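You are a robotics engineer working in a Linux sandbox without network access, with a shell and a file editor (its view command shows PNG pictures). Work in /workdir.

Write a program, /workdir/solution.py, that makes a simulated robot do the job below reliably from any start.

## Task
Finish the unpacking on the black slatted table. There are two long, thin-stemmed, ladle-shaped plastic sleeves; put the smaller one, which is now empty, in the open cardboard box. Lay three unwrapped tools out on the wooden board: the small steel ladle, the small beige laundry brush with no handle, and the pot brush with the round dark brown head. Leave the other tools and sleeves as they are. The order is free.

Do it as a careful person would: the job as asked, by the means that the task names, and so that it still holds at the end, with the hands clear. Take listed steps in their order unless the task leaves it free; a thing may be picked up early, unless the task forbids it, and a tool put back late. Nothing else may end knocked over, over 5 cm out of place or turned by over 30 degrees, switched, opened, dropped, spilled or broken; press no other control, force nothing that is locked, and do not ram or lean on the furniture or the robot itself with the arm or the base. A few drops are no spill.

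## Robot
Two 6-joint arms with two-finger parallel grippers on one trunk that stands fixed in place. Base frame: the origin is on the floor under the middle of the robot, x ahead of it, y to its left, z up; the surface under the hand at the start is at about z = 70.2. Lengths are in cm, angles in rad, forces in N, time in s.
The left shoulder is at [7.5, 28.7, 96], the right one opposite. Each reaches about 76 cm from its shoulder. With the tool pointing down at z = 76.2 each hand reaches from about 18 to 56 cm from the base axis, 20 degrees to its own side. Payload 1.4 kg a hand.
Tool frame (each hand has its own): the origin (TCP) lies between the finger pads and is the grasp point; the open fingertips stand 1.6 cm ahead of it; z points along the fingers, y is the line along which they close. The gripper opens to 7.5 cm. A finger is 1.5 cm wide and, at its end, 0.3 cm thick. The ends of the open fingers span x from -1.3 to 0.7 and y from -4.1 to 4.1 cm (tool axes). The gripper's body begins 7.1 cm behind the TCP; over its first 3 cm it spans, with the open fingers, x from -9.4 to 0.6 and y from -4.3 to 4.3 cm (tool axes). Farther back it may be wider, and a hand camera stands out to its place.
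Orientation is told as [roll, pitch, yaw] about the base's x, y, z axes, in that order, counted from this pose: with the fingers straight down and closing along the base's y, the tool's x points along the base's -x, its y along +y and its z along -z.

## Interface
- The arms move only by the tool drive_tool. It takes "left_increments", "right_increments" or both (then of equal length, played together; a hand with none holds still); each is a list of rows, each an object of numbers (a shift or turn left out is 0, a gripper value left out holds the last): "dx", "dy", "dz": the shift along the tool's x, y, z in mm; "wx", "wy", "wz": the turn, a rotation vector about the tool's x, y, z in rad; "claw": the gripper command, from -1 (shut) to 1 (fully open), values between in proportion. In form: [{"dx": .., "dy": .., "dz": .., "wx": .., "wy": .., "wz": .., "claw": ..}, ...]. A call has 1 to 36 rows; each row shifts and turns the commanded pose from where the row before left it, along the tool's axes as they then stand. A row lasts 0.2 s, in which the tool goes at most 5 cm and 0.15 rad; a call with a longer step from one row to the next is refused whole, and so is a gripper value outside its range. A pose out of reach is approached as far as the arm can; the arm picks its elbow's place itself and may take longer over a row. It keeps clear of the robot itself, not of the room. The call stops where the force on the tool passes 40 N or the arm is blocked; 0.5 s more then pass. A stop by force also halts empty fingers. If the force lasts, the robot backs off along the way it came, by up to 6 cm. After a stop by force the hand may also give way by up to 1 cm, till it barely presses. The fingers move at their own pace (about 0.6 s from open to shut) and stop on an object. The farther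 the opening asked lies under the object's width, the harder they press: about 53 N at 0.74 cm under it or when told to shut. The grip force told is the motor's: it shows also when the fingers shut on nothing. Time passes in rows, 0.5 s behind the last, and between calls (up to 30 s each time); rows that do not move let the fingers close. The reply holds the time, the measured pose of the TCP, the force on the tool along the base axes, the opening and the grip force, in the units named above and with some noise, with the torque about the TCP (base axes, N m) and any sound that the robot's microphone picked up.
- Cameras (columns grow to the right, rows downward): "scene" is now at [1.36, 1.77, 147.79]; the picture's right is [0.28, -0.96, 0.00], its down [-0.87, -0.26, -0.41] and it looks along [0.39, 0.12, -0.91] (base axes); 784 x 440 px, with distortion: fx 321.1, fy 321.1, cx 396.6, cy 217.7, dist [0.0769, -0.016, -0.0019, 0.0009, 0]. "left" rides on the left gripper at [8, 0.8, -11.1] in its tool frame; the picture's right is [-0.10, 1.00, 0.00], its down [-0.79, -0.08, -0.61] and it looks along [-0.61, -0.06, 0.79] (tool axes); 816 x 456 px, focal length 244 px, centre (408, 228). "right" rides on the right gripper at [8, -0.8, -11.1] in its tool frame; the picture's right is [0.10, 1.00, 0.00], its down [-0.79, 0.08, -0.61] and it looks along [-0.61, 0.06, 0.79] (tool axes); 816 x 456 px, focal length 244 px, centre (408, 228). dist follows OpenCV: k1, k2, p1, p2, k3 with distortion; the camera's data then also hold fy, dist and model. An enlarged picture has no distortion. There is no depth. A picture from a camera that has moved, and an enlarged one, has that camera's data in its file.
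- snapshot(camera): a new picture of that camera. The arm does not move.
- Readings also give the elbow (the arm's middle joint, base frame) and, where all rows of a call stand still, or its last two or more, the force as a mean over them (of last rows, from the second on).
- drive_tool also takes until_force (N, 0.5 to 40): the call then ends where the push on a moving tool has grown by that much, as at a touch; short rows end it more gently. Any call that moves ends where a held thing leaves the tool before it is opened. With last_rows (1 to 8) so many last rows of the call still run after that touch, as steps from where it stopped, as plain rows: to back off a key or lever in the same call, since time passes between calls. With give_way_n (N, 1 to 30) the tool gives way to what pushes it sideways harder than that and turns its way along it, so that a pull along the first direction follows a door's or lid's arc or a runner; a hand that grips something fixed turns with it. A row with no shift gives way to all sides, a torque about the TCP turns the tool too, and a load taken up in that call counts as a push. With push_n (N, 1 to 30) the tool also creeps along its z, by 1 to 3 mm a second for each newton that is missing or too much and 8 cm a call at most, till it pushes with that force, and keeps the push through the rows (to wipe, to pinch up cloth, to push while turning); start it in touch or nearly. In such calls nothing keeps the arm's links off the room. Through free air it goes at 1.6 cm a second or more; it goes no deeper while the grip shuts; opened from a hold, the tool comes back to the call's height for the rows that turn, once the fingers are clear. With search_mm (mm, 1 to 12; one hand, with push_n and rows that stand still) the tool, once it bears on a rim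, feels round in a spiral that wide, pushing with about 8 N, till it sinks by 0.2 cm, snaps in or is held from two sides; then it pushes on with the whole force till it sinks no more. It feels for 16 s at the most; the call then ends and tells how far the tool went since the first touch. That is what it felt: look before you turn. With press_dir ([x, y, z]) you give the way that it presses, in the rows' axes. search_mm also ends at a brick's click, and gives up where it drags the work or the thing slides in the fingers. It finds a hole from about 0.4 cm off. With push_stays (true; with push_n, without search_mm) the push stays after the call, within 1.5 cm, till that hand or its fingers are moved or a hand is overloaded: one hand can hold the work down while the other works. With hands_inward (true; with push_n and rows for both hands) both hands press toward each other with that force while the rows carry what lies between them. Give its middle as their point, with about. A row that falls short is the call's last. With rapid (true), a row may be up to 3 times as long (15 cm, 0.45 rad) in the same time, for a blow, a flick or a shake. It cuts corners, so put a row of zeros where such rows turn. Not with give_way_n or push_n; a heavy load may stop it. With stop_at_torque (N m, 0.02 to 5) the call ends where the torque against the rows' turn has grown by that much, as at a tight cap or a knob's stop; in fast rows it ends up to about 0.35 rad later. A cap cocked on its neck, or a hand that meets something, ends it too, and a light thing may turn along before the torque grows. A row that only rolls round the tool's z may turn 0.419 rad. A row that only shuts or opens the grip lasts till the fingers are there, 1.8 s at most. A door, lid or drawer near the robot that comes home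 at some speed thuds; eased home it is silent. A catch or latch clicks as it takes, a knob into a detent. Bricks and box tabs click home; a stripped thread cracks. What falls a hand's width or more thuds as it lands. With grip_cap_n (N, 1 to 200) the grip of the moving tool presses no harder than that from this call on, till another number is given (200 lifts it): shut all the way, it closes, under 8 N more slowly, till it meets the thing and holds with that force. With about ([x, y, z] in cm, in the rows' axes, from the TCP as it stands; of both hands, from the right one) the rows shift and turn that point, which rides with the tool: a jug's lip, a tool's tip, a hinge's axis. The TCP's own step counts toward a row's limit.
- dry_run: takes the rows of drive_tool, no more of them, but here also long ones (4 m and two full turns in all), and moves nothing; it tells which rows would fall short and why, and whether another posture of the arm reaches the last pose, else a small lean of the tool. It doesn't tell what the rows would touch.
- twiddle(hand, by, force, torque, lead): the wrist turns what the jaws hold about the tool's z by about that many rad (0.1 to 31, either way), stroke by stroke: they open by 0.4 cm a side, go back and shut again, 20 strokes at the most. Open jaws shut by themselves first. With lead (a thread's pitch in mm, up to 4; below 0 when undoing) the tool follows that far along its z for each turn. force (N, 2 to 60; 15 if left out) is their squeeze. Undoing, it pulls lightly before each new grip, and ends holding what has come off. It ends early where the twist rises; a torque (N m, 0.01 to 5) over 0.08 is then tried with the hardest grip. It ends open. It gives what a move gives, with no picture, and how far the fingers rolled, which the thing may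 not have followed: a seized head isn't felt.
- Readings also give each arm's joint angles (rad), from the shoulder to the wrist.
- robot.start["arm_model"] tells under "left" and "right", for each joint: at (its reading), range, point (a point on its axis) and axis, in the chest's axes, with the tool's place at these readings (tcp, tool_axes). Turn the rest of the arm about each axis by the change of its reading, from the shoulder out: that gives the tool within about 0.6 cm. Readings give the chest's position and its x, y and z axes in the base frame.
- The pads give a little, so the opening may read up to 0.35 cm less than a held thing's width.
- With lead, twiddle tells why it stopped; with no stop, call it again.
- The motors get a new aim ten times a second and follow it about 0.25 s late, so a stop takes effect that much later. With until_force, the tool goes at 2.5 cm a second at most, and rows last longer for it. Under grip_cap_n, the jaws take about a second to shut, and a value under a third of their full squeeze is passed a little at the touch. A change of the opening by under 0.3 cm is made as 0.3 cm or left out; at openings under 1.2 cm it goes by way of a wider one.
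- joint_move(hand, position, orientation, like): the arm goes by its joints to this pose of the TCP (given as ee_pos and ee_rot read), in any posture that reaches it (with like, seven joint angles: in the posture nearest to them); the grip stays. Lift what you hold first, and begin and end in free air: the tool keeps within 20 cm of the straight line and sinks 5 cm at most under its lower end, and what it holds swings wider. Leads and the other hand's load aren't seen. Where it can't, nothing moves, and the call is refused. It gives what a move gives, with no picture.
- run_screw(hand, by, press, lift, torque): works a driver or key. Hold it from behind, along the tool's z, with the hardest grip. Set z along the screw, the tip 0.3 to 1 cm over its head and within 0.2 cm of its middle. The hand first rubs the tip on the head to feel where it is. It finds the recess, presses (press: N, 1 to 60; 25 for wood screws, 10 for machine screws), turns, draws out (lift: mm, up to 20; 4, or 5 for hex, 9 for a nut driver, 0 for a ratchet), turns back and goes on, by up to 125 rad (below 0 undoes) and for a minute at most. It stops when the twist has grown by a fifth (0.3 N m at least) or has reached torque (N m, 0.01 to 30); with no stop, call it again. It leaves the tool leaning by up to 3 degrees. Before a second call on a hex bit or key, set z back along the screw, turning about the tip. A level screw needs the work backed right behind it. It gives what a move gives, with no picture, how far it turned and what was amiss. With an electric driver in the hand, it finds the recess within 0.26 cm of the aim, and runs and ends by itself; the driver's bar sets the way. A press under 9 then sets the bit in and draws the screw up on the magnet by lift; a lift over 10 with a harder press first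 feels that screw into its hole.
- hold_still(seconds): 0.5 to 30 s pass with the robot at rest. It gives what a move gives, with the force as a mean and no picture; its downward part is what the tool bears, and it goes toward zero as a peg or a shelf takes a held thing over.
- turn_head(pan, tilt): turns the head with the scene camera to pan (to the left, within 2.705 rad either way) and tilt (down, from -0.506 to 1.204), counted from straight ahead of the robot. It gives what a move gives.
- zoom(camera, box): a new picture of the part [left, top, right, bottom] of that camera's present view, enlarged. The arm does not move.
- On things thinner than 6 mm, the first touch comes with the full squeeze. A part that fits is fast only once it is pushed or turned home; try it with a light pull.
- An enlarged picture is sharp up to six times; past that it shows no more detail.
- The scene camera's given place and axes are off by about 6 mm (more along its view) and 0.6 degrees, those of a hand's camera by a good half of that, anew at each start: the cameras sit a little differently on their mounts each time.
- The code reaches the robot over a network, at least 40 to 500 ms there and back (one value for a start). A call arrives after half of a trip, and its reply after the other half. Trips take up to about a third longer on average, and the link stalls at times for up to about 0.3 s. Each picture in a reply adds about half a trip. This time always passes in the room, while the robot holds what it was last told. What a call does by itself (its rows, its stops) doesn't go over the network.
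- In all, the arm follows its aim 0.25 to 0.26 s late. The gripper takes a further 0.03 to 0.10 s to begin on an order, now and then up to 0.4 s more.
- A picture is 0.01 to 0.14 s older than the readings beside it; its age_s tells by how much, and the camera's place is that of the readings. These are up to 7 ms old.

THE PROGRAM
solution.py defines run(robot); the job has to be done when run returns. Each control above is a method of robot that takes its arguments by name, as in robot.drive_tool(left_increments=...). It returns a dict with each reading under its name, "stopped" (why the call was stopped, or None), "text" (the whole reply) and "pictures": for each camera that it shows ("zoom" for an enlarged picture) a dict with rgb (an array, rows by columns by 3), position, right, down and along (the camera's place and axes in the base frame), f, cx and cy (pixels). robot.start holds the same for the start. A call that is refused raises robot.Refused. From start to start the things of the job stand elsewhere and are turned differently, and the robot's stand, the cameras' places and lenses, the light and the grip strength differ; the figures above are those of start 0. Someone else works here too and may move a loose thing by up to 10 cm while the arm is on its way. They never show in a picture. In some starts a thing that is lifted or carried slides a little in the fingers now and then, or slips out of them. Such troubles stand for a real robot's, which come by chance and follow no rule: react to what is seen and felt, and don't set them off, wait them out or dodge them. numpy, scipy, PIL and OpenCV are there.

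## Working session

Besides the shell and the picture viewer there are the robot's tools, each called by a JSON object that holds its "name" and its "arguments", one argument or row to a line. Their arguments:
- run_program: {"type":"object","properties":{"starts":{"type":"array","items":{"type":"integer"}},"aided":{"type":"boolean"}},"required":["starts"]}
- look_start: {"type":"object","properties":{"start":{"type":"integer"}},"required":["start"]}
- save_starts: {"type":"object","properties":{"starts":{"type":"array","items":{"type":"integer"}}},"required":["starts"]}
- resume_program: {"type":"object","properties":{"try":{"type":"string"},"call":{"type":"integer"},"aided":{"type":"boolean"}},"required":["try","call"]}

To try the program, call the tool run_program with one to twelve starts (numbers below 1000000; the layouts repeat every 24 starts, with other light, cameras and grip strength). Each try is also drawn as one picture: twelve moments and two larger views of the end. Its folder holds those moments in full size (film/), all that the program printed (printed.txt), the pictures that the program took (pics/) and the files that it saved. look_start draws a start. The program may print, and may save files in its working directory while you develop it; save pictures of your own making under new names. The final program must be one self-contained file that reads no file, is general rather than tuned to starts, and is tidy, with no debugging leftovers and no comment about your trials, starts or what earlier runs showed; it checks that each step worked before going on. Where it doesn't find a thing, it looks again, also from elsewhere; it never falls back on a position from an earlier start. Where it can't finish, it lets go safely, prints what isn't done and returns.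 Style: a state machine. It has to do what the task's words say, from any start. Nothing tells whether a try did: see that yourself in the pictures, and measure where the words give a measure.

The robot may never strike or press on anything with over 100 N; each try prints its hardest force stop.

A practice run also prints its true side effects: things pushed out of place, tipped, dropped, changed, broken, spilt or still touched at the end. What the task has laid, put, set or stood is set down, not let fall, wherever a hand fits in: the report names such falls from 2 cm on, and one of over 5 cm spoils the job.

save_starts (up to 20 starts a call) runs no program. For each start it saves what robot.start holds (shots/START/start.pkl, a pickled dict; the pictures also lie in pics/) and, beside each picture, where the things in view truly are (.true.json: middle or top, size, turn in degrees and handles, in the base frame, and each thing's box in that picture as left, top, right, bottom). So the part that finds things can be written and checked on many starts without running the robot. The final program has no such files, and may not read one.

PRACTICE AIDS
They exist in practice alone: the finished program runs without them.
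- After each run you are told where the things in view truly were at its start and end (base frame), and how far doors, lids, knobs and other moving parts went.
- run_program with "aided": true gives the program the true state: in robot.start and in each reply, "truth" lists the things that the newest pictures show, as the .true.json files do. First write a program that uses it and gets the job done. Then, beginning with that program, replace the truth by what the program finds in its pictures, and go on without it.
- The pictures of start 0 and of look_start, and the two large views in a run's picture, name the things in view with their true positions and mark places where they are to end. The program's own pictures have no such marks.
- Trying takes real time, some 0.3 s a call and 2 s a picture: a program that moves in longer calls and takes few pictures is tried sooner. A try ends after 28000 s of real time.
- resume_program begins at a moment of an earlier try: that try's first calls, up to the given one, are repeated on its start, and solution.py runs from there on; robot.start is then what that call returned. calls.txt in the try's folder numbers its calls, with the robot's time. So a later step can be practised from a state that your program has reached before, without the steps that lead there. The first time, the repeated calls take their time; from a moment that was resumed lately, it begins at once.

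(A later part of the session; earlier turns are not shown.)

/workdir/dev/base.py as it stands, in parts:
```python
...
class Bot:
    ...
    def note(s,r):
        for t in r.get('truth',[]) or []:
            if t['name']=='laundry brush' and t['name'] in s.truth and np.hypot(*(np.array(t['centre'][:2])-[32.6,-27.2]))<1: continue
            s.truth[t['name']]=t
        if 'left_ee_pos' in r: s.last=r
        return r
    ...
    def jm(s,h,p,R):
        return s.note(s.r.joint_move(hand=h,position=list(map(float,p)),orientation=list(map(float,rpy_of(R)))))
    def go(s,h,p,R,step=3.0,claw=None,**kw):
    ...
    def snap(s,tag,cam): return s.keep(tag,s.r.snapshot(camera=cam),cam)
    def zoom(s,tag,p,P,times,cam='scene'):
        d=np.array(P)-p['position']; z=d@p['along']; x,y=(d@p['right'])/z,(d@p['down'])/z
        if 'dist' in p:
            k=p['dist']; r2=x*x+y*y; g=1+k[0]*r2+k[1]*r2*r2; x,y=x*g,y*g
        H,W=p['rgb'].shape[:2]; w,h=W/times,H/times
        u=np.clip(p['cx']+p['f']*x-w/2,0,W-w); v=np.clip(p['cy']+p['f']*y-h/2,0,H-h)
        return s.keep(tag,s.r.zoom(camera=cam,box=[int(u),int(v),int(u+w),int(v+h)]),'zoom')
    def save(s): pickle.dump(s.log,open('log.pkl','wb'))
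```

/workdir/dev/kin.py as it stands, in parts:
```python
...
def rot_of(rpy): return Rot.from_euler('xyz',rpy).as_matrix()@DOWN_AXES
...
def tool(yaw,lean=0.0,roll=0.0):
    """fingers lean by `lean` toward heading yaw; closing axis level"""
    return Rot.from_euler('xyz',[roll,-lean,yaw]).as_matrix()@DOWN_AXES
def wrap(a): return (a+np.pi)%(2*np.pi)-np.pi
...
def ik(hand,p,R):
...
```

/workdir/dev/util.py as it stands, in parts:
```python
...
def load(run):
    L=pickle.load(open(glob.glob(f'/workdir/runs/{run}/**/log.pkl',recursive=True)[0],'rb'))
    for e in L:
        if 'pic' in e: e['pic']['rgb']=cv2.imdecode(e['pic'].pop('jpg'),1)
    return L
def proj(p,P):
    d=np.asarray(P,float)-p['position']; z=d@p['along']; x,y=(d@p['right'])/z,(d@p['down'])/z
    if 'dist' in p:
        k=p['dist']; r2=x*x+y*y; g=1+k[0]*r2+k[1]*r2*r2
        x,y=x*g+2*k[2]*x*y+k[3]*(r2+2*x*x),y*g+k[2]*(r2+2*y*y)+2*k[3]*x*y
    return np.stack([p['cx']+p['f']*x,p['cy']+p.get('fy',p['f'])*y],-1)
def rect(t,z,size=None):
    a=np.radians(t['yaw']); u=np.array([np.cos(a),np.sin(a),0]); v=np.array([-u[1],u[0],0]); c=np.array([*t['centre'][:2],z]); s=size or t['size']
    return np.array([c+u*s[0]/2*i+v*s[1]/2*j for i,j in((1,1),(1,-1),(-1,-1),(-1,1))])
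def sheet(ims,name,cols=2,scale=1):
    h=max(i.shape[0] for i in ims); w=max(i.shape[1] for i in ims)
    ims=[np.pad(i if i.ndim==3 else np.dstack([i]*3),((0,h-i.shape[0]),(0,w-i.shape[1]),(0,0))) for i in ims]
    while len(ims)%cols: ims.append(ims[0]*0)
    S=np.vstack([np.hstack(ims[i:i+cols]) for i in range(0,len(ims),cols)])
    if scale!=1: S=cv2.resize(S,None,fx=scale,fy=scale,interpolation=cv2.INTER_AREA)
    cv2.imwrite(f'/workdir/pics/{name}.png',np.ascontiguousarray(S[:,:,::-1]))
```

View /workdir/pics/a.png

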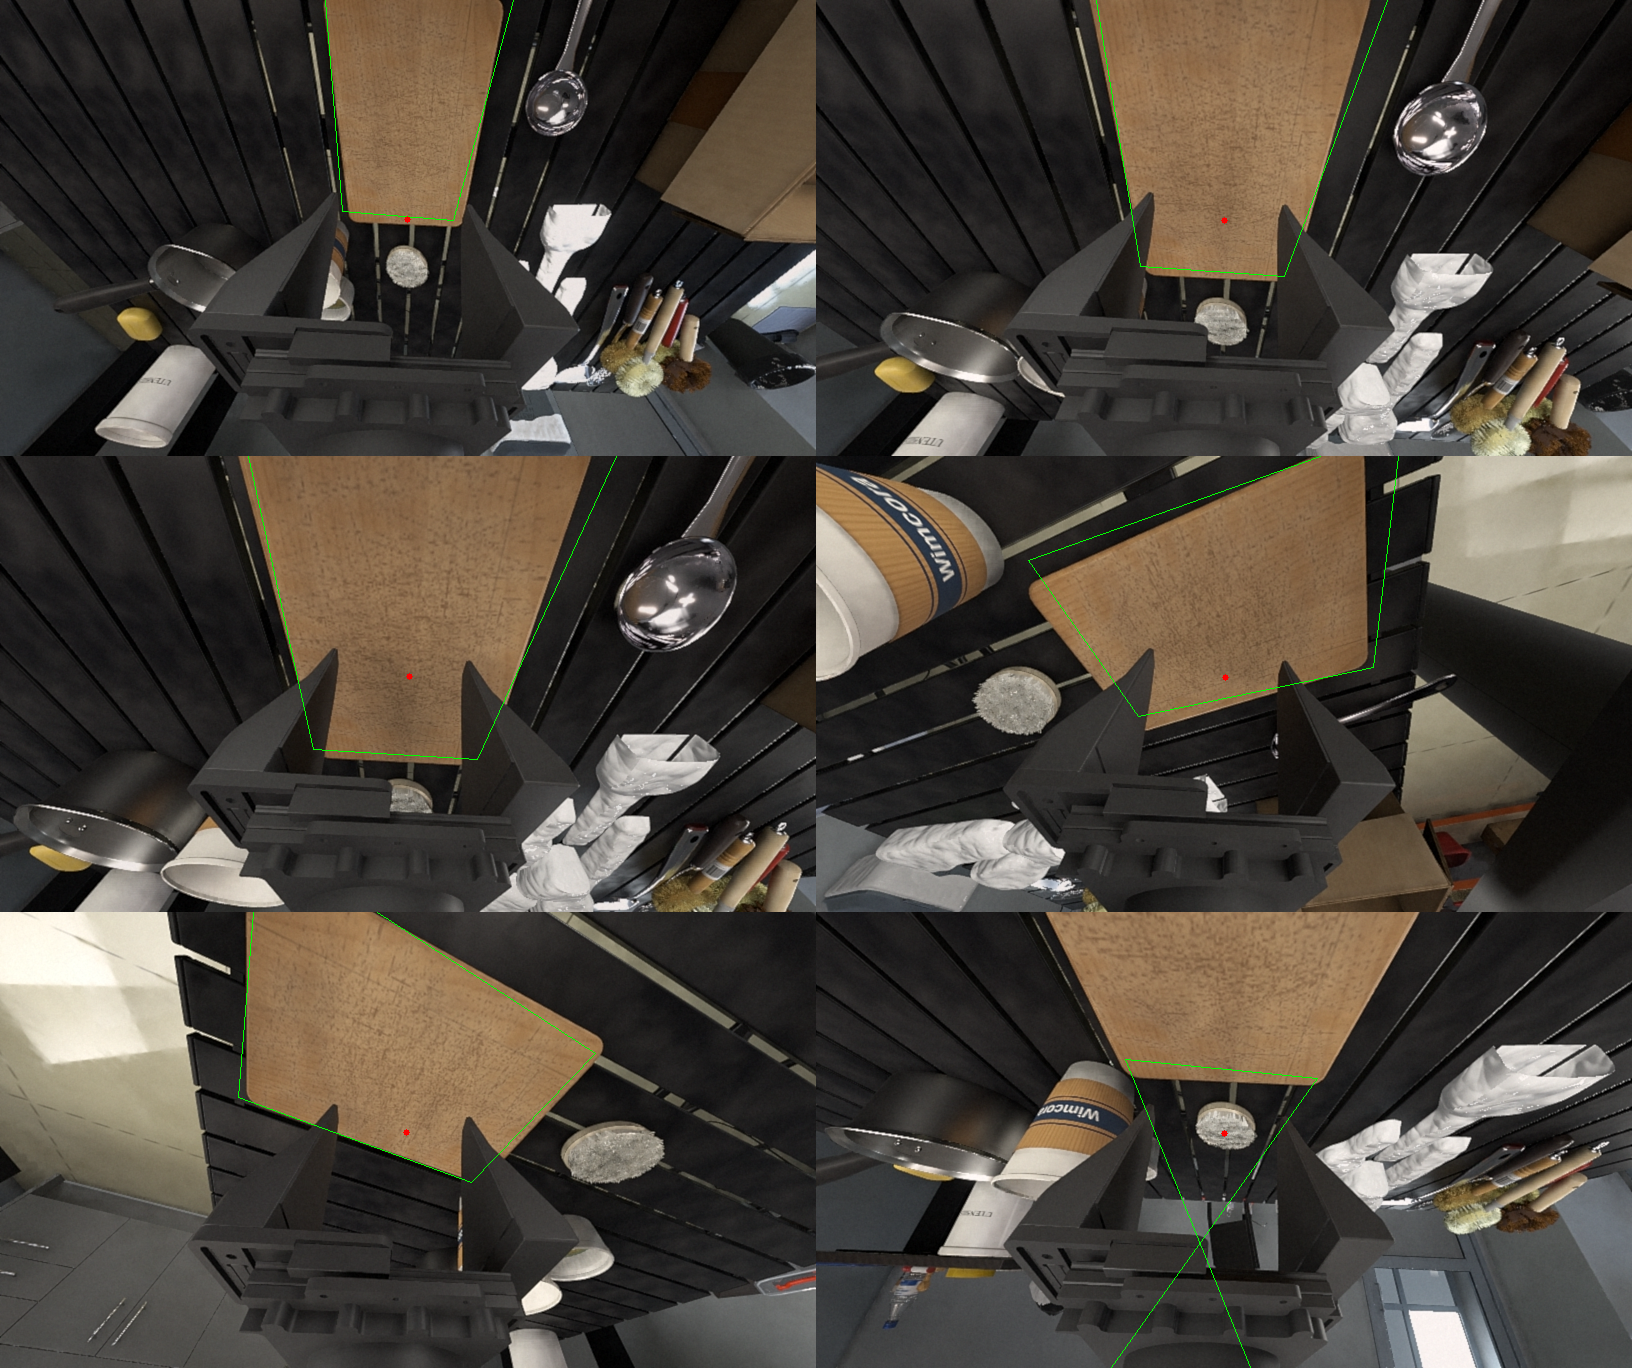

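View /workdir/pics/b.png

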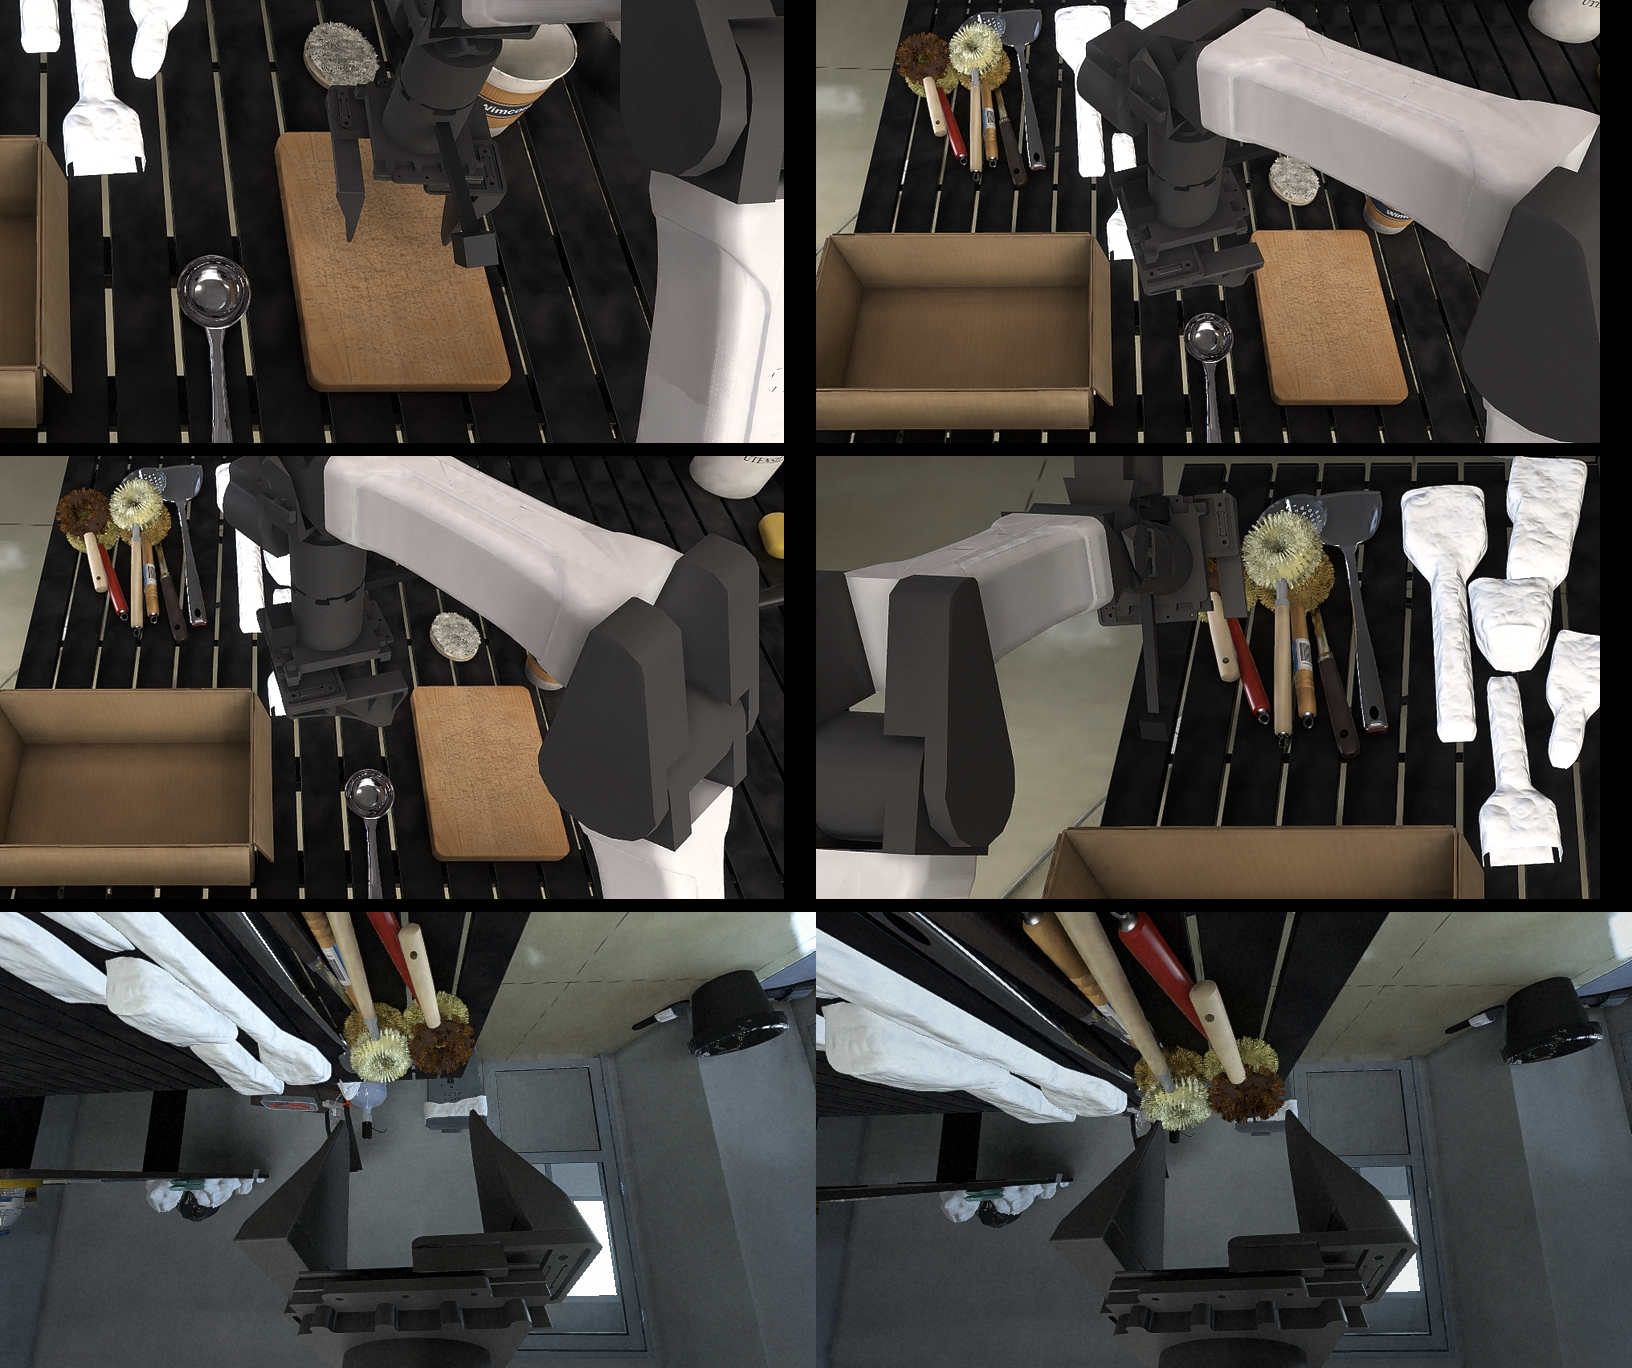

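```bash
cd /workdir/dev; cat > fitb.py <<'E'
from util import *
from kin import *
from scipy.optimize import least_squares
from scipy.ndimage import map_coordinates, distance_transform_edt as edt
def woodmask(im):
    f=cv2.GaussianBlur(im,(0,0),0.7).astype(float)
    return f[...,0]-f[...,2]
def moved(p,x,about):
    Q=Rot.from_rotvec(x[3:]).as_matrix(); q=dict(p)
    q['position']=about+Q@(p['position']-about)+x[:3]
    for k in('right','down','along'): q[k]=Q@p[k]
    return q
def fit(e,hand):
    p=e['pic']; t=e['truth']['wooden board']; W=woodmask(p['rgb'])
    tcp=np.array(e['state'][hand+'_ee_pos']) if hand else p['position']
    c=rect(t,72.4); x=np.zeros(6); cen=c.mean(0)
    for it,rng in enumerate((25,12,5,3)):
        q=moved(p,x,tcp); obs=[]
        for i in range(4):
            a,b=c[i],c[(i+1)%4]; n=(a+b)/2-cen; n/=np.linalg.norm(n)
            facing=(q['position']-a)@n>0
            for s in np.linspace(.1,.9,40):
                P=a+(b-a)*s+([0,0,-1.95] if facing else [0,0,-.2])
                if (P-q['position'])@q['along']<3: continue
                u=proj(q,P); d=proj(q,P+(b-a)*.01)-u; d/=np.linalg.norm(d); m=np.array([d[1],-d[0]])
                if m@(proj(q,P+n*.1)-u)<0: m=-m
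                if not(5<u[0]<W.shape[1]-5 and 5<u[1]<W.shape[0]-5): continue
                k=np.arange(-rng,rng+.01,.25); pts=u+k[:,None]*m
                v=map_coordinates(W,[pts[:,1],pts[:,0]],order=1); g=-np.gradient(v)
                j=g.argmax()
                if g[j]>3: obs.append((P,pts[j],m))
        if len(obs)<20: return None
        P,U,M=map(np.array,zip(*obs))
        f=lambda x:np.r_[((proj(moved(p,x,tcp),P)-U)*M).sum(1),x[:3]/1.0,x[3:]/.1]
        r=least_squares(f,x,loss='cauchy',f_scale=rng/5); x=r.x
    return x,len(obs),np.median(abs(r.fun))
if __name__=='__main__':
  for run in('006_start0','006_start2','006_start3'):
    print(run)
    for e in load(run):
        h={'rb':'right','lb':'left'}.get(e['tag'])
        if h:
            r=fit(e,h)
            if r is None: continue
            x=r[0]; R=rot_of(e['state'][h+'_ee_rot'])
            print(h,np.array(e['state'][h+'_ee_pos']),np.array(e['state'][h+'_ee_rot']),'dpos',x[:3],'drot',np.degrees(x[3:]),'tool:',R.T@x[:3],R.T@np.degrees(x[3:]),r[1],round(r[2],2))
E
python3 fitb.py
```

```text
006_start0
right [ 40.   -27.96  89.9 ] [0.   0.01 0.  ] dpos [ 0.15  0.21 -0.37] drot [-1.42  2.86 -3.6 ] tool: [-0.15  0.21  0.37] [1.39 2.86 3.61] 120 0.25
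right [ 39.69 -28.03  79.76] [0. 0. 0.] dpos [ 0.15  0.45 -0.28] drot [-1.95  3.06 -3.52] tool: [-0.16  0.45  0.28] [1.93 3.06 3.53] 98 0.22
right [ 40.   -28.01  75.89] [-0.  0.  0.] dpos [ 0.11  0.45 -0.25] drot [-2.11  3.09 -3.54] tool: [-0.11  0.45  0.25] [2.09 3.11 3.54] 91 0.2
right [ 39.98 -27.94  79.99] [ 0.  -0.   1.2] dpos [-0.68 -0.1  -0.32] drot [-2.4   2.74 -3.76] tool: [0.34 0.6  0.32] [-1.68  3.23  3.76] 138 0.22
right [ 40.   -28.02  79.92] [ 0.   -0.   -1.21] dpos [ 0.53 -0.06 -0.58] drot [-1.37  3.09 -3.44] tool: [-0.24  0.48  0.58] [ 3.39 -0.18  3.43] 132 0.19
right [ 48.13 -27.98  80.04] [ 0.01 -0.51  0.01] dpos [ 0.02  0.28 -0.89] drot [ 0.06  3.32 -4.08] tool: [0.41 0.27 0.79] [1.91 3.3  3.63] 75 0.24
right [ 47.94 -27.88  86.04] [ 0.  -0.3  0. ] dpos [ 0.06  0.35 -0.65] drot [-0.81  3.23 -4.24] tool: [0.13 0.35 0.64] [2.01 3.23 3.83] 75 0.24
left [ 43.73 -17.39  93.89] [ 0.02 -0.64 -0.98] dpos [ 0.11  0.12 -0.01] drot [-1.73  1.12 -2.76] tool: [ 0.04  0.16 -0.01] [ 3.17 -0.83  1.06] 97 0.23
left [ 43.34 -19.85  84.66] [ 0.01 -0.6  -1.  ] dpos [-0.63 -0.04 -0.6 ] drot [-2.17  2.22 -4.02] tool: [ 0.59 -0.56  0.31] [ 4.78 -0.64  1.6 ] 116 0.23
006_start2
right [ 34.95 -27.96  90.01] [ 0.  0. -0.] dpos [-0.03  0.3  -0.34] drot [ 0.07 -0.2   3.07] tool: [0.03 0.3  0.34] [-0.06 -0.19 -3.07] 116 0.24
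right [ 34.96 -28.09  79.9 ] [ 0.  0. -0.] dpos [-0.11  0.24 -0.23] drot [ 0.16 -0.18  3.07] tool: [0.11 0.24 0.23] [-0.15 -0.18 -3.07] 99 0.23
right [ 35.03 -27.99  76.02] [-0.  0.  0.] dpos [-0.29  0.31 -0.21] drot [-0.06 -0.4   3.52] tool: [0.29 0.31 0.21] [ 0.07 -0.41 -3.52] 68 0.16
right [ 34.76 -28.04  79.94] [0.01 0.01 1.2 ] dpos [-0.14  0.01 -0.18] drot [-0.2  -0.69  3.51] tool: [0.04 0.13 0.18] [ 0.74 -0.04 -3.51] 59 0.21
right [ 34.98 -27.94  80.04] [ 0.   0.  -1.2] dpos [-0.07  0.71 -0.22] drot [ 0.05 -0.22  3.56] tool: [0.68 0.2  0.22] [-0.22 -0.03 -3.56] 97 0.24
right [ 43.05 -27.99  80.  ] [ 0.  -0.5 -0. ] dpos [-0.14  0.19 -0.31] drot [-0.93 -0.1   3.53] tool: [0.27 0.19 0.21] [-0.88 -0.09 -3.54] 46 0.22
right [ 43.11 -27.9   86.26] [ 0.   -0.31  0.01] dpos [-0.01  0.3  -0.37] drot [-0.36  0.4   3.71] tool: [0.12 0.3  0.35] [-0.79  0.41 -3.64] 42 0.23
left [ 38.26 -18.19  93.32] [ 0.02 -0.62 -1.  ] dpos [ 0.03  0.08 -0.07] drot [ 2.78 -1.23 -0.71] tool: [0.08 0.07 0.03] [-1.66  1.64  2.08] 51 0.2
left [ 38.   -21.65  81.87] [ 0.   -0.59 -1.  ] dpos [-0.02  0.17 -0.35] drot [ 3.61 -1.86  0.37] tool: [0.32 0.08 0.21] [-3.12  2.04  1.65] 46 0.16
006_start3
right [ 35.03 -32.89  90.01] [ 0.01  0.   -0.  ] dpos [ 0.09 -0.04 -0.32] drot [-2.95 -1.06 -1.79] tool: [-0.09 -0.04  0.32] [ 2.95 -1.07  1.78] 120 0.23
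right [ 34.94 -33.05  79.83] [-0.  0.  0.] dpos [ 0.12 -0.09 -0.25] drot [-2.64 -1.42 -1.75] tool: [-0.12 -0.09  0.25] [ 2.64 -1.4   1.76] 101 0.24
right [ 35.1  -33.01  76.05] [ 0. -0.  0.] dpos [ 0.09 -0.08 -0.33] drot [-2.86 -1.17 -1.66] tool: [-0.09 -0.08  0.33] [ 2.87 -1.17  1.65] 94 0.23
right [ 34.83 -32.99  79.98] [ 0.  -0.   1.2] dpos [-0.04 -0.23 -0.14] drot [-3.02 -1.34 -1.88] tool: [ 0.22 -0.05  0.13] [2.35 2.32 1.88] 142 0.22
right [ 35.01 -32.98  79.99] [ 0.  -0.  -1.2] dpos [ 0.22 -0.2  -0.51] drot [-2.87 -0.93 -1.55] tool: [-0.27  0.14  0.51] [ 0.18 -3.01  1.55] 129 0.2
right [ 42.99 -32.99  80.  ] [ 0.01 -0.5  -0.01] dpos [ 0.11 -0.06 -0.1 ] drot [-1.27 -1.14 -2.9 ] tool: [-0.05 -0.06  0.14] [ 2.49 -1.16  1.95] 73 0.22
right [ 43.18 -32.92  86.46] [ 0.   -0.32  0.01] dpos [ 0.09  0.11 -0.15] drot [-1.92 -1.28 -2.28] tool: [-0.04  0.11  0.17] [ 2.54 -1.28  1.57] 70 0.23
left [ 40.03 -20.01  93.84] [ 0.02 -0.64 -0.92] dpos [-0.4   0.03 -0.37] drot [-0.8   0.3   3.34] tool: [ 0.43 -0.31  0.13] [-1.41 -0.41 -3.12] 95 0.2
left [ 39.38 -21.27  90.96] [ 0.01 -0.62 -0.94] dpos [-0.49  0.03 -0.41] drot [-0.37  0.23  3.69] tool: [ 0.5  -0.38  0.15] [-1.84 -0.12 -3.23] 102 0.23
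```

```bash
cd /workdir/dev; cat > exp2.py <<'E'
def minlean(h,P,yaw,lo=0):
    for d in range(lo,60,2):
        q,m=ik(h,P,tool(yaw,np.radians(d)))
        if q is not None and m>0.6: return np.radians(d)
def run(robot):
    b=Bot(robot)
    b.jm('left',[20,50,102],tool(0.9)); b.jm('right',[20,-50,102],tool(-0.9))
    b.note(robot.turn_head(pan=0.0,tilt=1.0))
    p=b.snap('scene','scene')
    T=b.truth; B=np.array(T['wooden board']['centre'])
    def claw(h,c,**kw):
        r=b.note(robot.drive_tool(**{h+'_increments':[{'claw':c}]+[{}]*2},**kw)); print('claw',c,r[h+'_opening'],r[h+'_finger_force'],r['stopped'])
    def tr(n): print('   TRUE',{k:v for k,v in T[n].items()})
    def dirv(a): return np.array([np.cos(a),np.sin(a),0])
    U=np.array([0,0,1.])
    # sleeve
    S=np.array(T['sauce ladle sleeve']['centre']); P=np.array([S[0]+1,S[1]+.2,72.4]); l=minlean('right',P,0.06); R=tool(0.06,l); print('lean',l)
    b.go('right',[35,-25,98],tool(0,.3)); b.go('right',P+[-3,0,16],R,claw=0.4); b.go('right',P+[0,0,5],R); b.go('right',P+[0,0,5],R); b.snap('h','right'); b.go('right',P,R,step=1); b.go('right',P,R); b.snap('h','right')
    claw('right',-1,grip_cap_n=8); b.snap('h','right'); tr('sauce ladle sleeve')
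    b.go('right',P+[0,0,5],R,step=1); b.snap('h','right'); tr('sauce ladle sleeve')
    b.go('right',P+[-2,0,18],R); b.snap('h','right'); b.zoom('s',p,P+[0,0,18],3); tr('sauce ladle sleeve')
    C=np.array(T['dispatch carton']['centre']); R2=tool(np.pi/2,l); Q=np.array([C[0],C[1]+1,73.5])
    b.go('right',Q+[0,0,17],R2); b.go('right',Q+[0,0,17],R2); b.snap('h','right'); b.go('right',Q,R2,step=1.5); b.snap('h','right');tr('sauce ladle sleeve'); claw('right',.4); b.go('right',Q+[0,0,20],R2); b.snap('h','right');tr('sauce ladle sleeve')
    # ladle
    t=T['sauce ladle']; a=np.radians(t['yaw']); P=np.array(t['centre'])+dirv(a)*2; P[2]=72.4; R=tool(a)
    b.go('right',P+U*20,R,claw=0.2); b.go('right',P+U*5,R); b.go('right',P+U*5,R); b.snap('h','right'); b.go('right',P,R,step=1); b.go('right',P,R); b.snap('h','right')
    claw('right',-1,grip_cap_n=30); b.snap('h','right'); tr('sauce ladle'); b.go('right',P+U*7,R,step=1); b.snap('h','right'); tr('sauce ladle')
    Q=np.array([B[0]+2,B[1]-5,74.8]); R=tool(0); b.go('right',Q+U*5,R); b.go('right',Q+U*5,R); b.snap('h','right'); b.go('right',Q,R,step=1); b.snap('h','right'); tr('sauce ladle'); claw('right',-.2); b.go('right',Q+U*12,R); b.snap('h','right'); tr('sauce ladle')
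    # drag the laundry brush
    t=T['laundry brush']; P=np.array(t['centre']); P[2]=72.6+1.7; l=minlean('right',P,0,20); R=tool(0,l)
    b.go('right',P+U*10,R,claw=-.3); b.go('right',P+U*2,R);  b.go('right',P+U*2,R); b.snap('h','right'); 
    for dz in (1,.5,0,-.5,-1): b.go('right',P+U*dz,R,step=1); print(b.note(robot.hold_still(seconds=.5))['right_mean force'])
    b.snap('h','right'); tr('laundry brush')
    b.go('right',P+[-3,0,-.5],R,step=1); b.snap('h','right'); tr('laundry brush')
    b.go('right',P+[-3,0,5],R,claw=1); b.snap('h','right'); t=T['laundry brush']
    a=wrap(2*np.radians(t['yaw']))/2; P=np.array(t['centre']); P[2]=72.5; l=minlean('right',P,a); R=tool(a,l)
    b.go('right',P+U*5,R); b.go('right',P+U*5,R); b.snap('h','right'); b.go('right',P,R,step=1); b.go('right',P,R); b.snap('h','right'); tr('laundry brush'); claw('right',-1,grip_cap_n=20)
    b.go('right',P+U*7,R,step=1); b.snap('h','right'); tr('laundry brush')
    Q=np.array([B[0]-6,B[1]+2,74.9]); R=tool(0,l); b.go('right',Q+U*5,R); b.go('right',Q,R,step=1); b.snap('h','right'); tr('laundry brush'); claw('right',1); b.go('right',Q+U*20,R); b.snap('h','right'); tr('laundry brush')
    b.jm('right',[20,-50,102],tool(-0.9))
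    # pot brush
    t=T['coir pot brush']; a=np.radians(t['yaw']); P=np.array(t['centre'])-dirv(a)*4.8; P[2]=73.9; l=minlean('left',P,a); R=tool(a,l); print('lean',l)
    b.go('left',[45,25,102],tool(0,.4)); b.go('left',P+[-3,-1,14],R,claw=0.1); b.go('left',P+[-1,-.3,5],R); b.go('left',P+[-1,-.3,5],R); b.snap('h','left'); b.go('left',P+U*2,R); b.go('left',P+U*2,R); b.snap('h','left'); b.go('left',P,R,step=1); b.go('left',P,R); b.snap('h','left'); tr('coir pot brush')
    claw('left',-1,grip_cap_n=40); b.snap('h','left'); tr('coir pot brush'); b.go('left',P+[-1,0,8],R,step=1); b.snap('h','left'); tr('coir pot brush')
    R=tool(-.3,l-.24); Q=np.array([52,-6,72.6]); b.go('left',[56,-5,86],R);  b.go('left',Q+U*5,R); b.snap('h','left'); tr('coir pot brush'); b.go('left',Q,R,step=1); b.snap('h','left'); tr('coir pot brush'); claw('left',.2); b.go('left',Q+U*20,R); b.snap('h','left'); tr('coir pot brush')
    b.jm('left',[20,50,102],tool(0.9)); b.zoom('s',p,[50,-12,72],3.5); b.zoom('s',p,[75,20,72],6)
    b.save()
E
cat kin.py base.py exp2.py > ../solution.py
```

```text
(no output)
```

{"name": "run_program", "arguments": {
  "starts": [0],
  "aided": true
}}

```text
start 0: the program ran to its end; ended at 127 s after 107 calls; force stops 3, the hardest at 42 N; side effects: brush coir was dropped, not set down; coir pot brush was let fall 9 cm into its place; picture: runs/007_start0/film.png
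truly, at the start (base frame, cm): sauce ladle sleeve middle [59.9, -3.5, 70.9]; dispatch carton middle [34.7, 16.8, 76.7], turned -90.0 degrees; sauce ladle middle [28.4, -12.7, 70.6], turned -1.0 degrees; wooden board middle [40.0, -28.0, 71.3], turned 0.0 degrees; laundry brush middle [61.0, -27.5, 71.4], turned -155.0 degrees; coir pot brush middle [77.7, 27.1, 74.6], turned 16.0 degrees; paper cup middle [55.5, -40.0, 75.8], turned -90.0 degrees
truly, at the end (base frame, cm): sauce ladle sleeve middle [38.0, 13.3, 72.3]; dispatch carton middle [35.2, 13.2, 76.7], turned -95.0 degrees; sauce ladle middle [39.6, -32.6, 73.0], turned -4.0 degrees; wooden board middle [40.0, -28.0, 71.3], turned 0.0 degrees; laundry brush middle [35.1, -26.1, 73.6], turned -178.0 degrees; coir pot brush middle [57.3, -13.7, 71.8], turned -8.0 degrees; paper cup middle [55.5, -40.0, 75.8], turned -90.0 degrees
2, -0.8, -2.3] open 7.5
   TRUE {'name': 'laundry brush', 'centre': [35.1, -26.1, 73.6], 'size': [8.0, 6.4, 2.4], 'yaw': -178.0, 'tilt': 0, 'foot_top_z': [72.4, 74.8]}
lean 0.8726646259971648
go left [ 45.  25. 102.] err [-0.39  0.01  0.09] [-0.3  0.4  0.2] F [-8.7, 2.2, -5.3] open 7.5
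go left [70.1 24.8 87.9] err [0.17 0.2  0.45] [ 0.3 -0.  -0.4] F [-16.1, 3.1, -0.5] open 4.1
go left [72.1 25.5 78.9] err [ 0.23 -0.43  0.01] [ 0.2 -0.3 -0. ] F [-14.8, 2.7, 1.9] open 4.1
go left [72.1 25.5 78.9] err [ 0.11  0.08 -0.36] [ 0.2 -0.2  0.2] F [4.3, 0.0, 0.0] open 4.1
go left [73.1 25.8 75.9] err [ 0.22 -0.02  0.86] [-0.2 -0.9  0.3] F [-4.1, -0.2, 0.5] open 4.1
go left [73.1 25.8 75.9] err [ 0.04 -0.02 -0.11] [-0.2  0.2 -0.2] F [5.1, -0.8, -0.9] open 4.1
go left [73.1 25.8 73.9] err [-0.06  0.01  0.26] [-0.2  0.3 -0.3] F [0.4, -0.5, 1.6] open 4.1
go left [73.1 25.8 73.9] err [ 0.13 -0.03  0.16] [ 0.  -0.3  0. ] F [5.7, -0.8, -0.1] open 4.1
   TRUE {'name': 'coir pot brush', 'centre': [77.7, 27.1, 74.6], 'size': [17.5, 8.0, 3.3], 'yaw': 16.0, 'tilt': 17, 'foot_top_z': [70.4, 78.8]}
claw -1 1.85 36.1 None
   TRUE {'name': 'coir pot brush', 'centre': [76.9, 27.7, 74.2], 'size': [17.5, 8.0, 3.3], 'yaw': 13.0, 'tilt': 21, 'foot_top_z': [69.4, 79.0]}
go left [72.1 25.8 81.9] err [-0.49  0.1  -2.06] [ 0.4  1.8 -0.1] F [9.2, -1.3, -2.1] open 1.85
   TRUE {'name': 'coir pot brush', 'centre': [75.4, 27.8, 80.3], 'size': [17.5, 8.0, 3.3], 'yaw': 13.0, 'tilt': 19, 'foot_top_z': [75.8, 84.8]}
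go left [56. -5. 86.] err [0.29 0.17 1.27] [ 0.7 -1.   0.5] F [4.0, -3.0, 0.6] open 1.85
go left [52.  -6.  77.6] err [ 1.22 -0.62  2.75] [-1.9 -1.7 -0.5] F [10.2, -5.3, 7.1] open 1.85
   TRUE {'name': 'coir pot brush', 'centre': [57.2, -7.3, 80.0], 'size': [17.5, 8.0, 3.3], 'yaw': -20.0, 'tilt': 10, 'foot_top_z': [76.7, 83.3]}
STOP stopped in row 8 (left hand): the force on the tool passed its limit at 40 N (the readings are from after the stop); the commanded pose is now the measured one
go left [52.  -6.  72.6] err [ 1.45 -4.89  8.78] [-12.5  -4.1   0.2] F [1.1, -2.1, 2.2] open 1.85
   TRUE {'name': 'coir pot brush', 'centre': [57.2, -11.7, 81.4], 'size': [17.5, 8.0, 3.3], 'yaw': -18.0, 'tilt': 19, 'foot_top_z': [76.8, 86.0]}
claw 0.2 4.55 0.1 None
go left [52.  -6.  92.6] err [-0.27 -0.01 -1.16] [ 1.5  0.2 -0. ] F [-0.7, 0.7, -1.6] open 4.55
   TRUE {'name': 'coir pot brush', 'centre': [57.3, -13.7, 71.8], 'size': [17.5, 8.0, 3.3], 'yaw': -8.0, 'tilt': 0, 'foot_top_z': [70.2, 73.5]}
```

```bash
cd /workdir/dev; head -75 ../runs/007_start0/printed.txt | sed "s/'name': //; s/'size': [^]]*], //" | cut -c1-230; python3 - <<'E'
from util import *
L=load('007_start0')
H=[e['pic']['rgb'] for e in L if e['tag']=='h']; S=[e['pic']['rgb'] for e in L if e['tag']=='s']
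print(len(H))
sheet([H[i] for i in(1,2,4,6,7)]+[S[0]]+[H[i] for i in(9,11,14)],'a',3,.66)
sheet([H[i] for i in(16,18,21,25,27,28,29)]+S[1:],'b',3,.66)
E
```

```text
lean 0.5585053606381855
go right [ 35. -25.  98.] err [-0.39  0.13  0.27] [ 0.9  0.3 -0.2] F [-3.4, -1.8, -2.3] open 7.5
go right [57.9 -3.3 88.4] err [0.37 0.28 0.74] [-0.1 -1.2  0.4] F [-6.1, -4.5, -0.5] open 5.3
go right [60.9 -3.3 77.4] err [-0.22 -0.06 -0.1 ] [-0.2  0.2 -0.5] F [4.1, 2.9, 0.0] open 5.3
go right [60.9 -3.3 77.4] err [0.06 0.11 0.13] [0.2 0.  0.1] F [4.5, 3.0, 0.0] open 5.3
go right [60.9 -3.3 72.4] err [-0.01  0.1   0.55] [-0.   0.  -0.1] F [-13.5, -6.6, 4.4] open 5.3
go right [60.9 -3.3 72.4] err [0.07 0.04 0.53] [ 0.  -0.   0.1] F [-0.4, 1.0, 4.6] open 5.3
claw -1 0.17 29.8 None
   TRUE {'sauce ladle sleeve', 'centre': [60.1, -3.6, 71.2], 'corners': [[71.3, -2.7, 70.5], [49.6, 0.8, 71.2], [49.2, -7.4, 71.1], [71.3, -5.1, 70.3]], 'top_z': 73.0}
go right [60.9 -3.3 77.4] err [-1.08 -0.58 -2.93] [-1.6  2.6  0.2] F [7.1, 4.2, -1.5] open 0.17
   TRUE {'sauce ladle sleeve', 'centre': [58.4, -4.9, 72.3], 'corners': [[69.5, -6.1, 71.1], [69.5, -3.8, 71.2], [47.5, -1.4, 72.3], [47.6, -8.5, 72.7]], 'top_z': 74.4}
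go right [58.9 -3.3 90.4] err [ 0.35 -0.47 -0.68] [-0.1 -0.7 -0.4] F [3.6, 0.0, -1.4] open 0.17
   TRUE {'sauce ladle sleeve', 'centre': [57.8, -5.1, 86.9], 'corners': [[68.7, -6.8, 86.3], [68.9, -4.5, 86.5], [47.3, -1.4, 85.3], [46.9, -8.3, 86.4]], 'top_z': 89.2}
STOP stopped in row 12 (right hand): the force on the tool passed its limit at 42 N (the readings are from after the stop); the commanded pose is now the measured one
go right [34.7 17.8 90.5] err [ 8.98 -8.04 -1.25] [ -1.8  -1.1 -27.3] F [-2.3, -1.5, -0.9] open 0.17
STOP stopped in row 5 (right hand): the force on the tool passed its limit at 40 N (the readings are from after the stop); the commanded pose is now the measured one
go right [34.7 17.8 90.5] err [ 7.32 -5.45 -0.36] [ -2.9  -5.2 -11.6] F [3.2, 4.0, 1.4] open 0.17
go right [34.7 17.8 73.5] err [4.16 0.99 6.  ] [ 5.2 -7.3 -2.4] F [1.5, -5.8, 12.8] open 0.17
   TRUE {'sauce ladle sleeve', 'centre': [41.1, 15.8, 79.0], 'corners': [[42.6, 5.8, 77.1], [44.0, 23.8, 82.2], [41.9, 24.9, 80.5], [40.6, 4.9, 77.6]], 'top_z': 83.8}
claw 0.4 5.25 0.1 None
go right [34.7 17.8 93.5] err [-0.22 -0.13 -1.31] [-1.2  1.5  0.3] F [-7.4, -10.3, -3.0] open 5.25
   TRUE {'sauce ladle sleeve', 'centre': [38.7, 15.1, 74.6], 'corners': [[43.7, 22.9, 76.4], [40.3, 23.1, 77.2], [35.1, 4.7, 71.8], [43.3, 7.4, 71.8]], 'top_z': 77.7}
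go right [ 30.4 -12.7  92.4] err [-0.32  0.2  -0.17] [-0.3  1.2  0.3] F [4.2, 3.1, -0.1] open 4.55
go right [ 30.4 -12.7  77.4] err [0.27 0.1  0.49] [ 0.5 -0.6 -0.5] F [-1.0, 1.3, 2.0] open 4.55
go right [ 30.4 -12.7  77.4] err [-0.12 -0.18 -0.05] [-0.4 -0.2 -0.4] F [-1.9, -0.1, 0.8] open 4.55
go right [ 30.4 -12.7  72.4] err [ 0.08 -0.12  0.05] [-0.2 -0.2  0.2] F [-1.1, 0.2, 1.8] open 4.55
go right [ 30.4 -12.7  72.4] err [-0.13 -0.08 -0.12] [-0.2  0.2  0.3] F [0.7, 0.5, 0.5] open 4.55
claw -1 1.65 31.3 None
   TRUE {'sauce ladle', 'centre': [28.4, -13.5, 70.6], 'yaw': -5.0, 'tilt': 15, 'foot_top_z': [65.7, 75.5]}
go right [ 30.4 -12.7  79.4] err [-0.36 -0.19 -0.65] [-0.6  1.   0. ] F [0.9, -0.8, -3.4] open 1.65
   TRUE {'sauce ladle', 'centre': [28.2, -13.6, 77.1], 'yaw': -5.0, 'tilt': 14, 'foot_top_z': [72.3, 81.8]}
go right [ 42.  -33.   79.8] err [0.26 0.02 0.47] [ 0.1 -1.1 -0.3] F [-6.6, 1.1, -0.7] open 1.65
go right [ 42.  -33.   79.8] err [-0.01  0.08  0.1 ] [ 0.1 -0.2  0.2] F [-2.1, 0.6, 0.7] open 1.65
go right [ 42.  -33.   74.8] err [0.22 0.06 0.21] [ 0.1 -0.3  0. ] F [0.1, 1.1, 0.3] open 1.65
   TRUE {'sauce ladle', 'centre': [39.7, -32.6, 73.6], 'yaw': -5.0, 'tilt': 14, 'foot_top_z': [68.8, 78.4]}
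claw -0.2 2.95 0.1 None
go right [ 42.  -33.   86.8] err [-0.24  0.06 -0.8 ] [ 0.2  1.2 -0. ] F [-1.0, 0.7, -2.2] open 2.95
   TRUE {'sauce ladle', 'centre': [39.6, -32.5, 73.0], 'yaw': -4.0, 'tilt': 13, 'foot_top_z': [68.4, 77.6]}
go right [ 61.  -27.5  84.3] err [ 0.2  -0.36  1.55] [ 0.3 -1.7 -0.1] F [-15.1, -1.1, -1.1] open 2.65
go right [ 61.  -27.5  76.3] err [0.22 0.01 0.31] [ 0.  -0.2  0.2] F [2.2, -0.5, 1.6] open 2.65
go right [ 61.  -27.5  76.3] err [-0.05  0.03 -0.23] [ 0.1  0.3 -0.1] F [2.6, -0.1, 1.3] open 2.65
go right [ 61.  -27.5  75.3] err [0.   0.02 0.11] [-0.2  0.  -0.2] F [3.5, -1.2, 0.9] open 2.65
[0.83, -0.48, 1.17]
go right [ 61.  -27.5  74.8] err [0.06 0.04 0.1 ] [-0.1 -0.2 -0.2] F [-1.8, 0.0, 2.0] open 2.65
[-0.92, -0.59, 1.53]
go right [ 61.  -27.5  74.3] err [0.06 0.01 0.44] [-0.1 -0.3 -0. ] F [-6.5, -1.6, 2.7] open 2.65
[-6.63, -0.31, 3.28]
go right [ 61.  -27.5  73.8] err [0.23 0.02 0.89] [-0.1 -0.7 -0. ] F [-3.2, -0.4, 5.6] open 2.65
[-2.27, -0.4, 5.43]
go right [ 61.  -27.5  73.3] err [0.28 0.01 1.24] [ 0.  -0.4  0.2] F [-12.6, -0.2, 10.2] open 2.65
[-8.42, -0.36, 9.52]
   TRUE {'laundry brush', 'centre': [61.2, -27.5, 71.4], 'yaw': -155.0, 'tilt': 0, 'foot_top_z': [70.2, 72.6]}
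go right [ 58.  -27.5  73.8] err [2.8  0.01 0.75] [ 0.2 -5.6  0.2] F [7.1, 0.0, 8.5] open 2.65
   TRUE {'laundry brush', 'centre': [61.2, -27.5, 71.4], 'yaw': -155.0, 'tilt': 0, 'foot_top_z': [70.2, 72.6]}
go right [ 58.  -27.5  79.3] err [-3.25 -0.17 -4.66] [0.1 8.4 0. ] F [3.0, -0.8, -2.7] open 7.5
go right [ 55.7 -25.7  77.5] err [ 0.24 -0.01  1.53] [-0.2 -1.3 -0.5] F [-13.3, -1.3, 0.3] open 7.5
go right [ 55.7 -25.7  77.5] err [ 0.03  0.03 -0.03] [-0.1  0.1 -0.2] F [-12.9, -1.5, 1.2] open 7.5
go right [ 55.7 -25.7  72.5] err [0.19 0.18 0.25] [-0.  -0.2 -0.1] F [5.8, -0.3, -0.4] open 7.5
go right [ 55.7 -25.7  72.5] err [-0.23 -0.04 -0.44] [-0.1  0.5  0.5] F [3.6, 0.1, 1.7] open 7.5
   TRUE {'laundry brush', 'centre': [55.7, -25.7, 71.4], 'yaw': -149.0, 'tilt': 0, 'foot_top_z': [70.2, 72.6]}
claw -1 6.25 16.3 None
go right [ 55.7 -25.7  79.5] err [-0.48 -0.05 -1.43] [-0.1  1.7  0.3] F [-2.8, -0.4, -2.8] open 6.25
   TRUE {'laundry brush', 'centre': [55.3, -25.5, 77.3], 'yaw': -148.0, 'tilt': 1, 'foot_top_z': [76.0, 78.6]}
go right [ 34.  -26.   79.9] err [0.31 0.19 0.48] [ 0.4 -0.9 -0.1] F [6.4, -1.3, -1.7] open 6.25
go right [ 34.  -26.   74.9] err [0.27 0.11 0.58] [ 0.3 -1.2 -0.3] F [0.7, -0.1, 1.3] open 6.25
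   TRUE {'laundry brush', 'centre': [35.6, -26.2, 75.2], 'yaw': -180.0, 'tilt': 3, 'foot_top_z': [73.7, 76.7]}
claw 1 7.5 0.1 None
go right [ 34.  -26.   94.9] err [-0.02 -0.02 -0.64] [-0.4  1.2 -0.1] F [3.2, -0.8, -2.3] open 7.5
   TRUE {'laundry brush', 'centre': [35.1, -26.1, 73.6], 'yaw': -178.0, 'tilt': 0, 'foot_top_z': [72.4, 74.8]}
lean 0.8726646259971648
go left [ 45.  25. 102.] err [-0.39  0.01  0.09] [-0.3  0.4  0.2] F [-8.7, 2.2, -5.3] open 7.5
go left [70.1 24.8 87.9] err [0.17 0.2  0.45] [ 0.3 -0.  -0.4] F [-16.1, 3.1, -0.5] open 4.1
go left [72.1 25.5 78.9] err [ 0.23 -0.43  0.01] [ 0.2 -0.3 -0. ] F [-14.8, 2.7, 1.9] open 4.1
go left [72.1 25.5 78.9] err [ 0.11  0.08 -0.36] [ 0.2 -0.2  0.2] F [4.3, 0.0, 0.0] open 4.1
go left [73.1 25.8 75.9] err [ 0.22 -0.02  0.86] [-0.2 -0.9  0.3] F [-4.1, -0.2, 0.5] open 4.1
32
```

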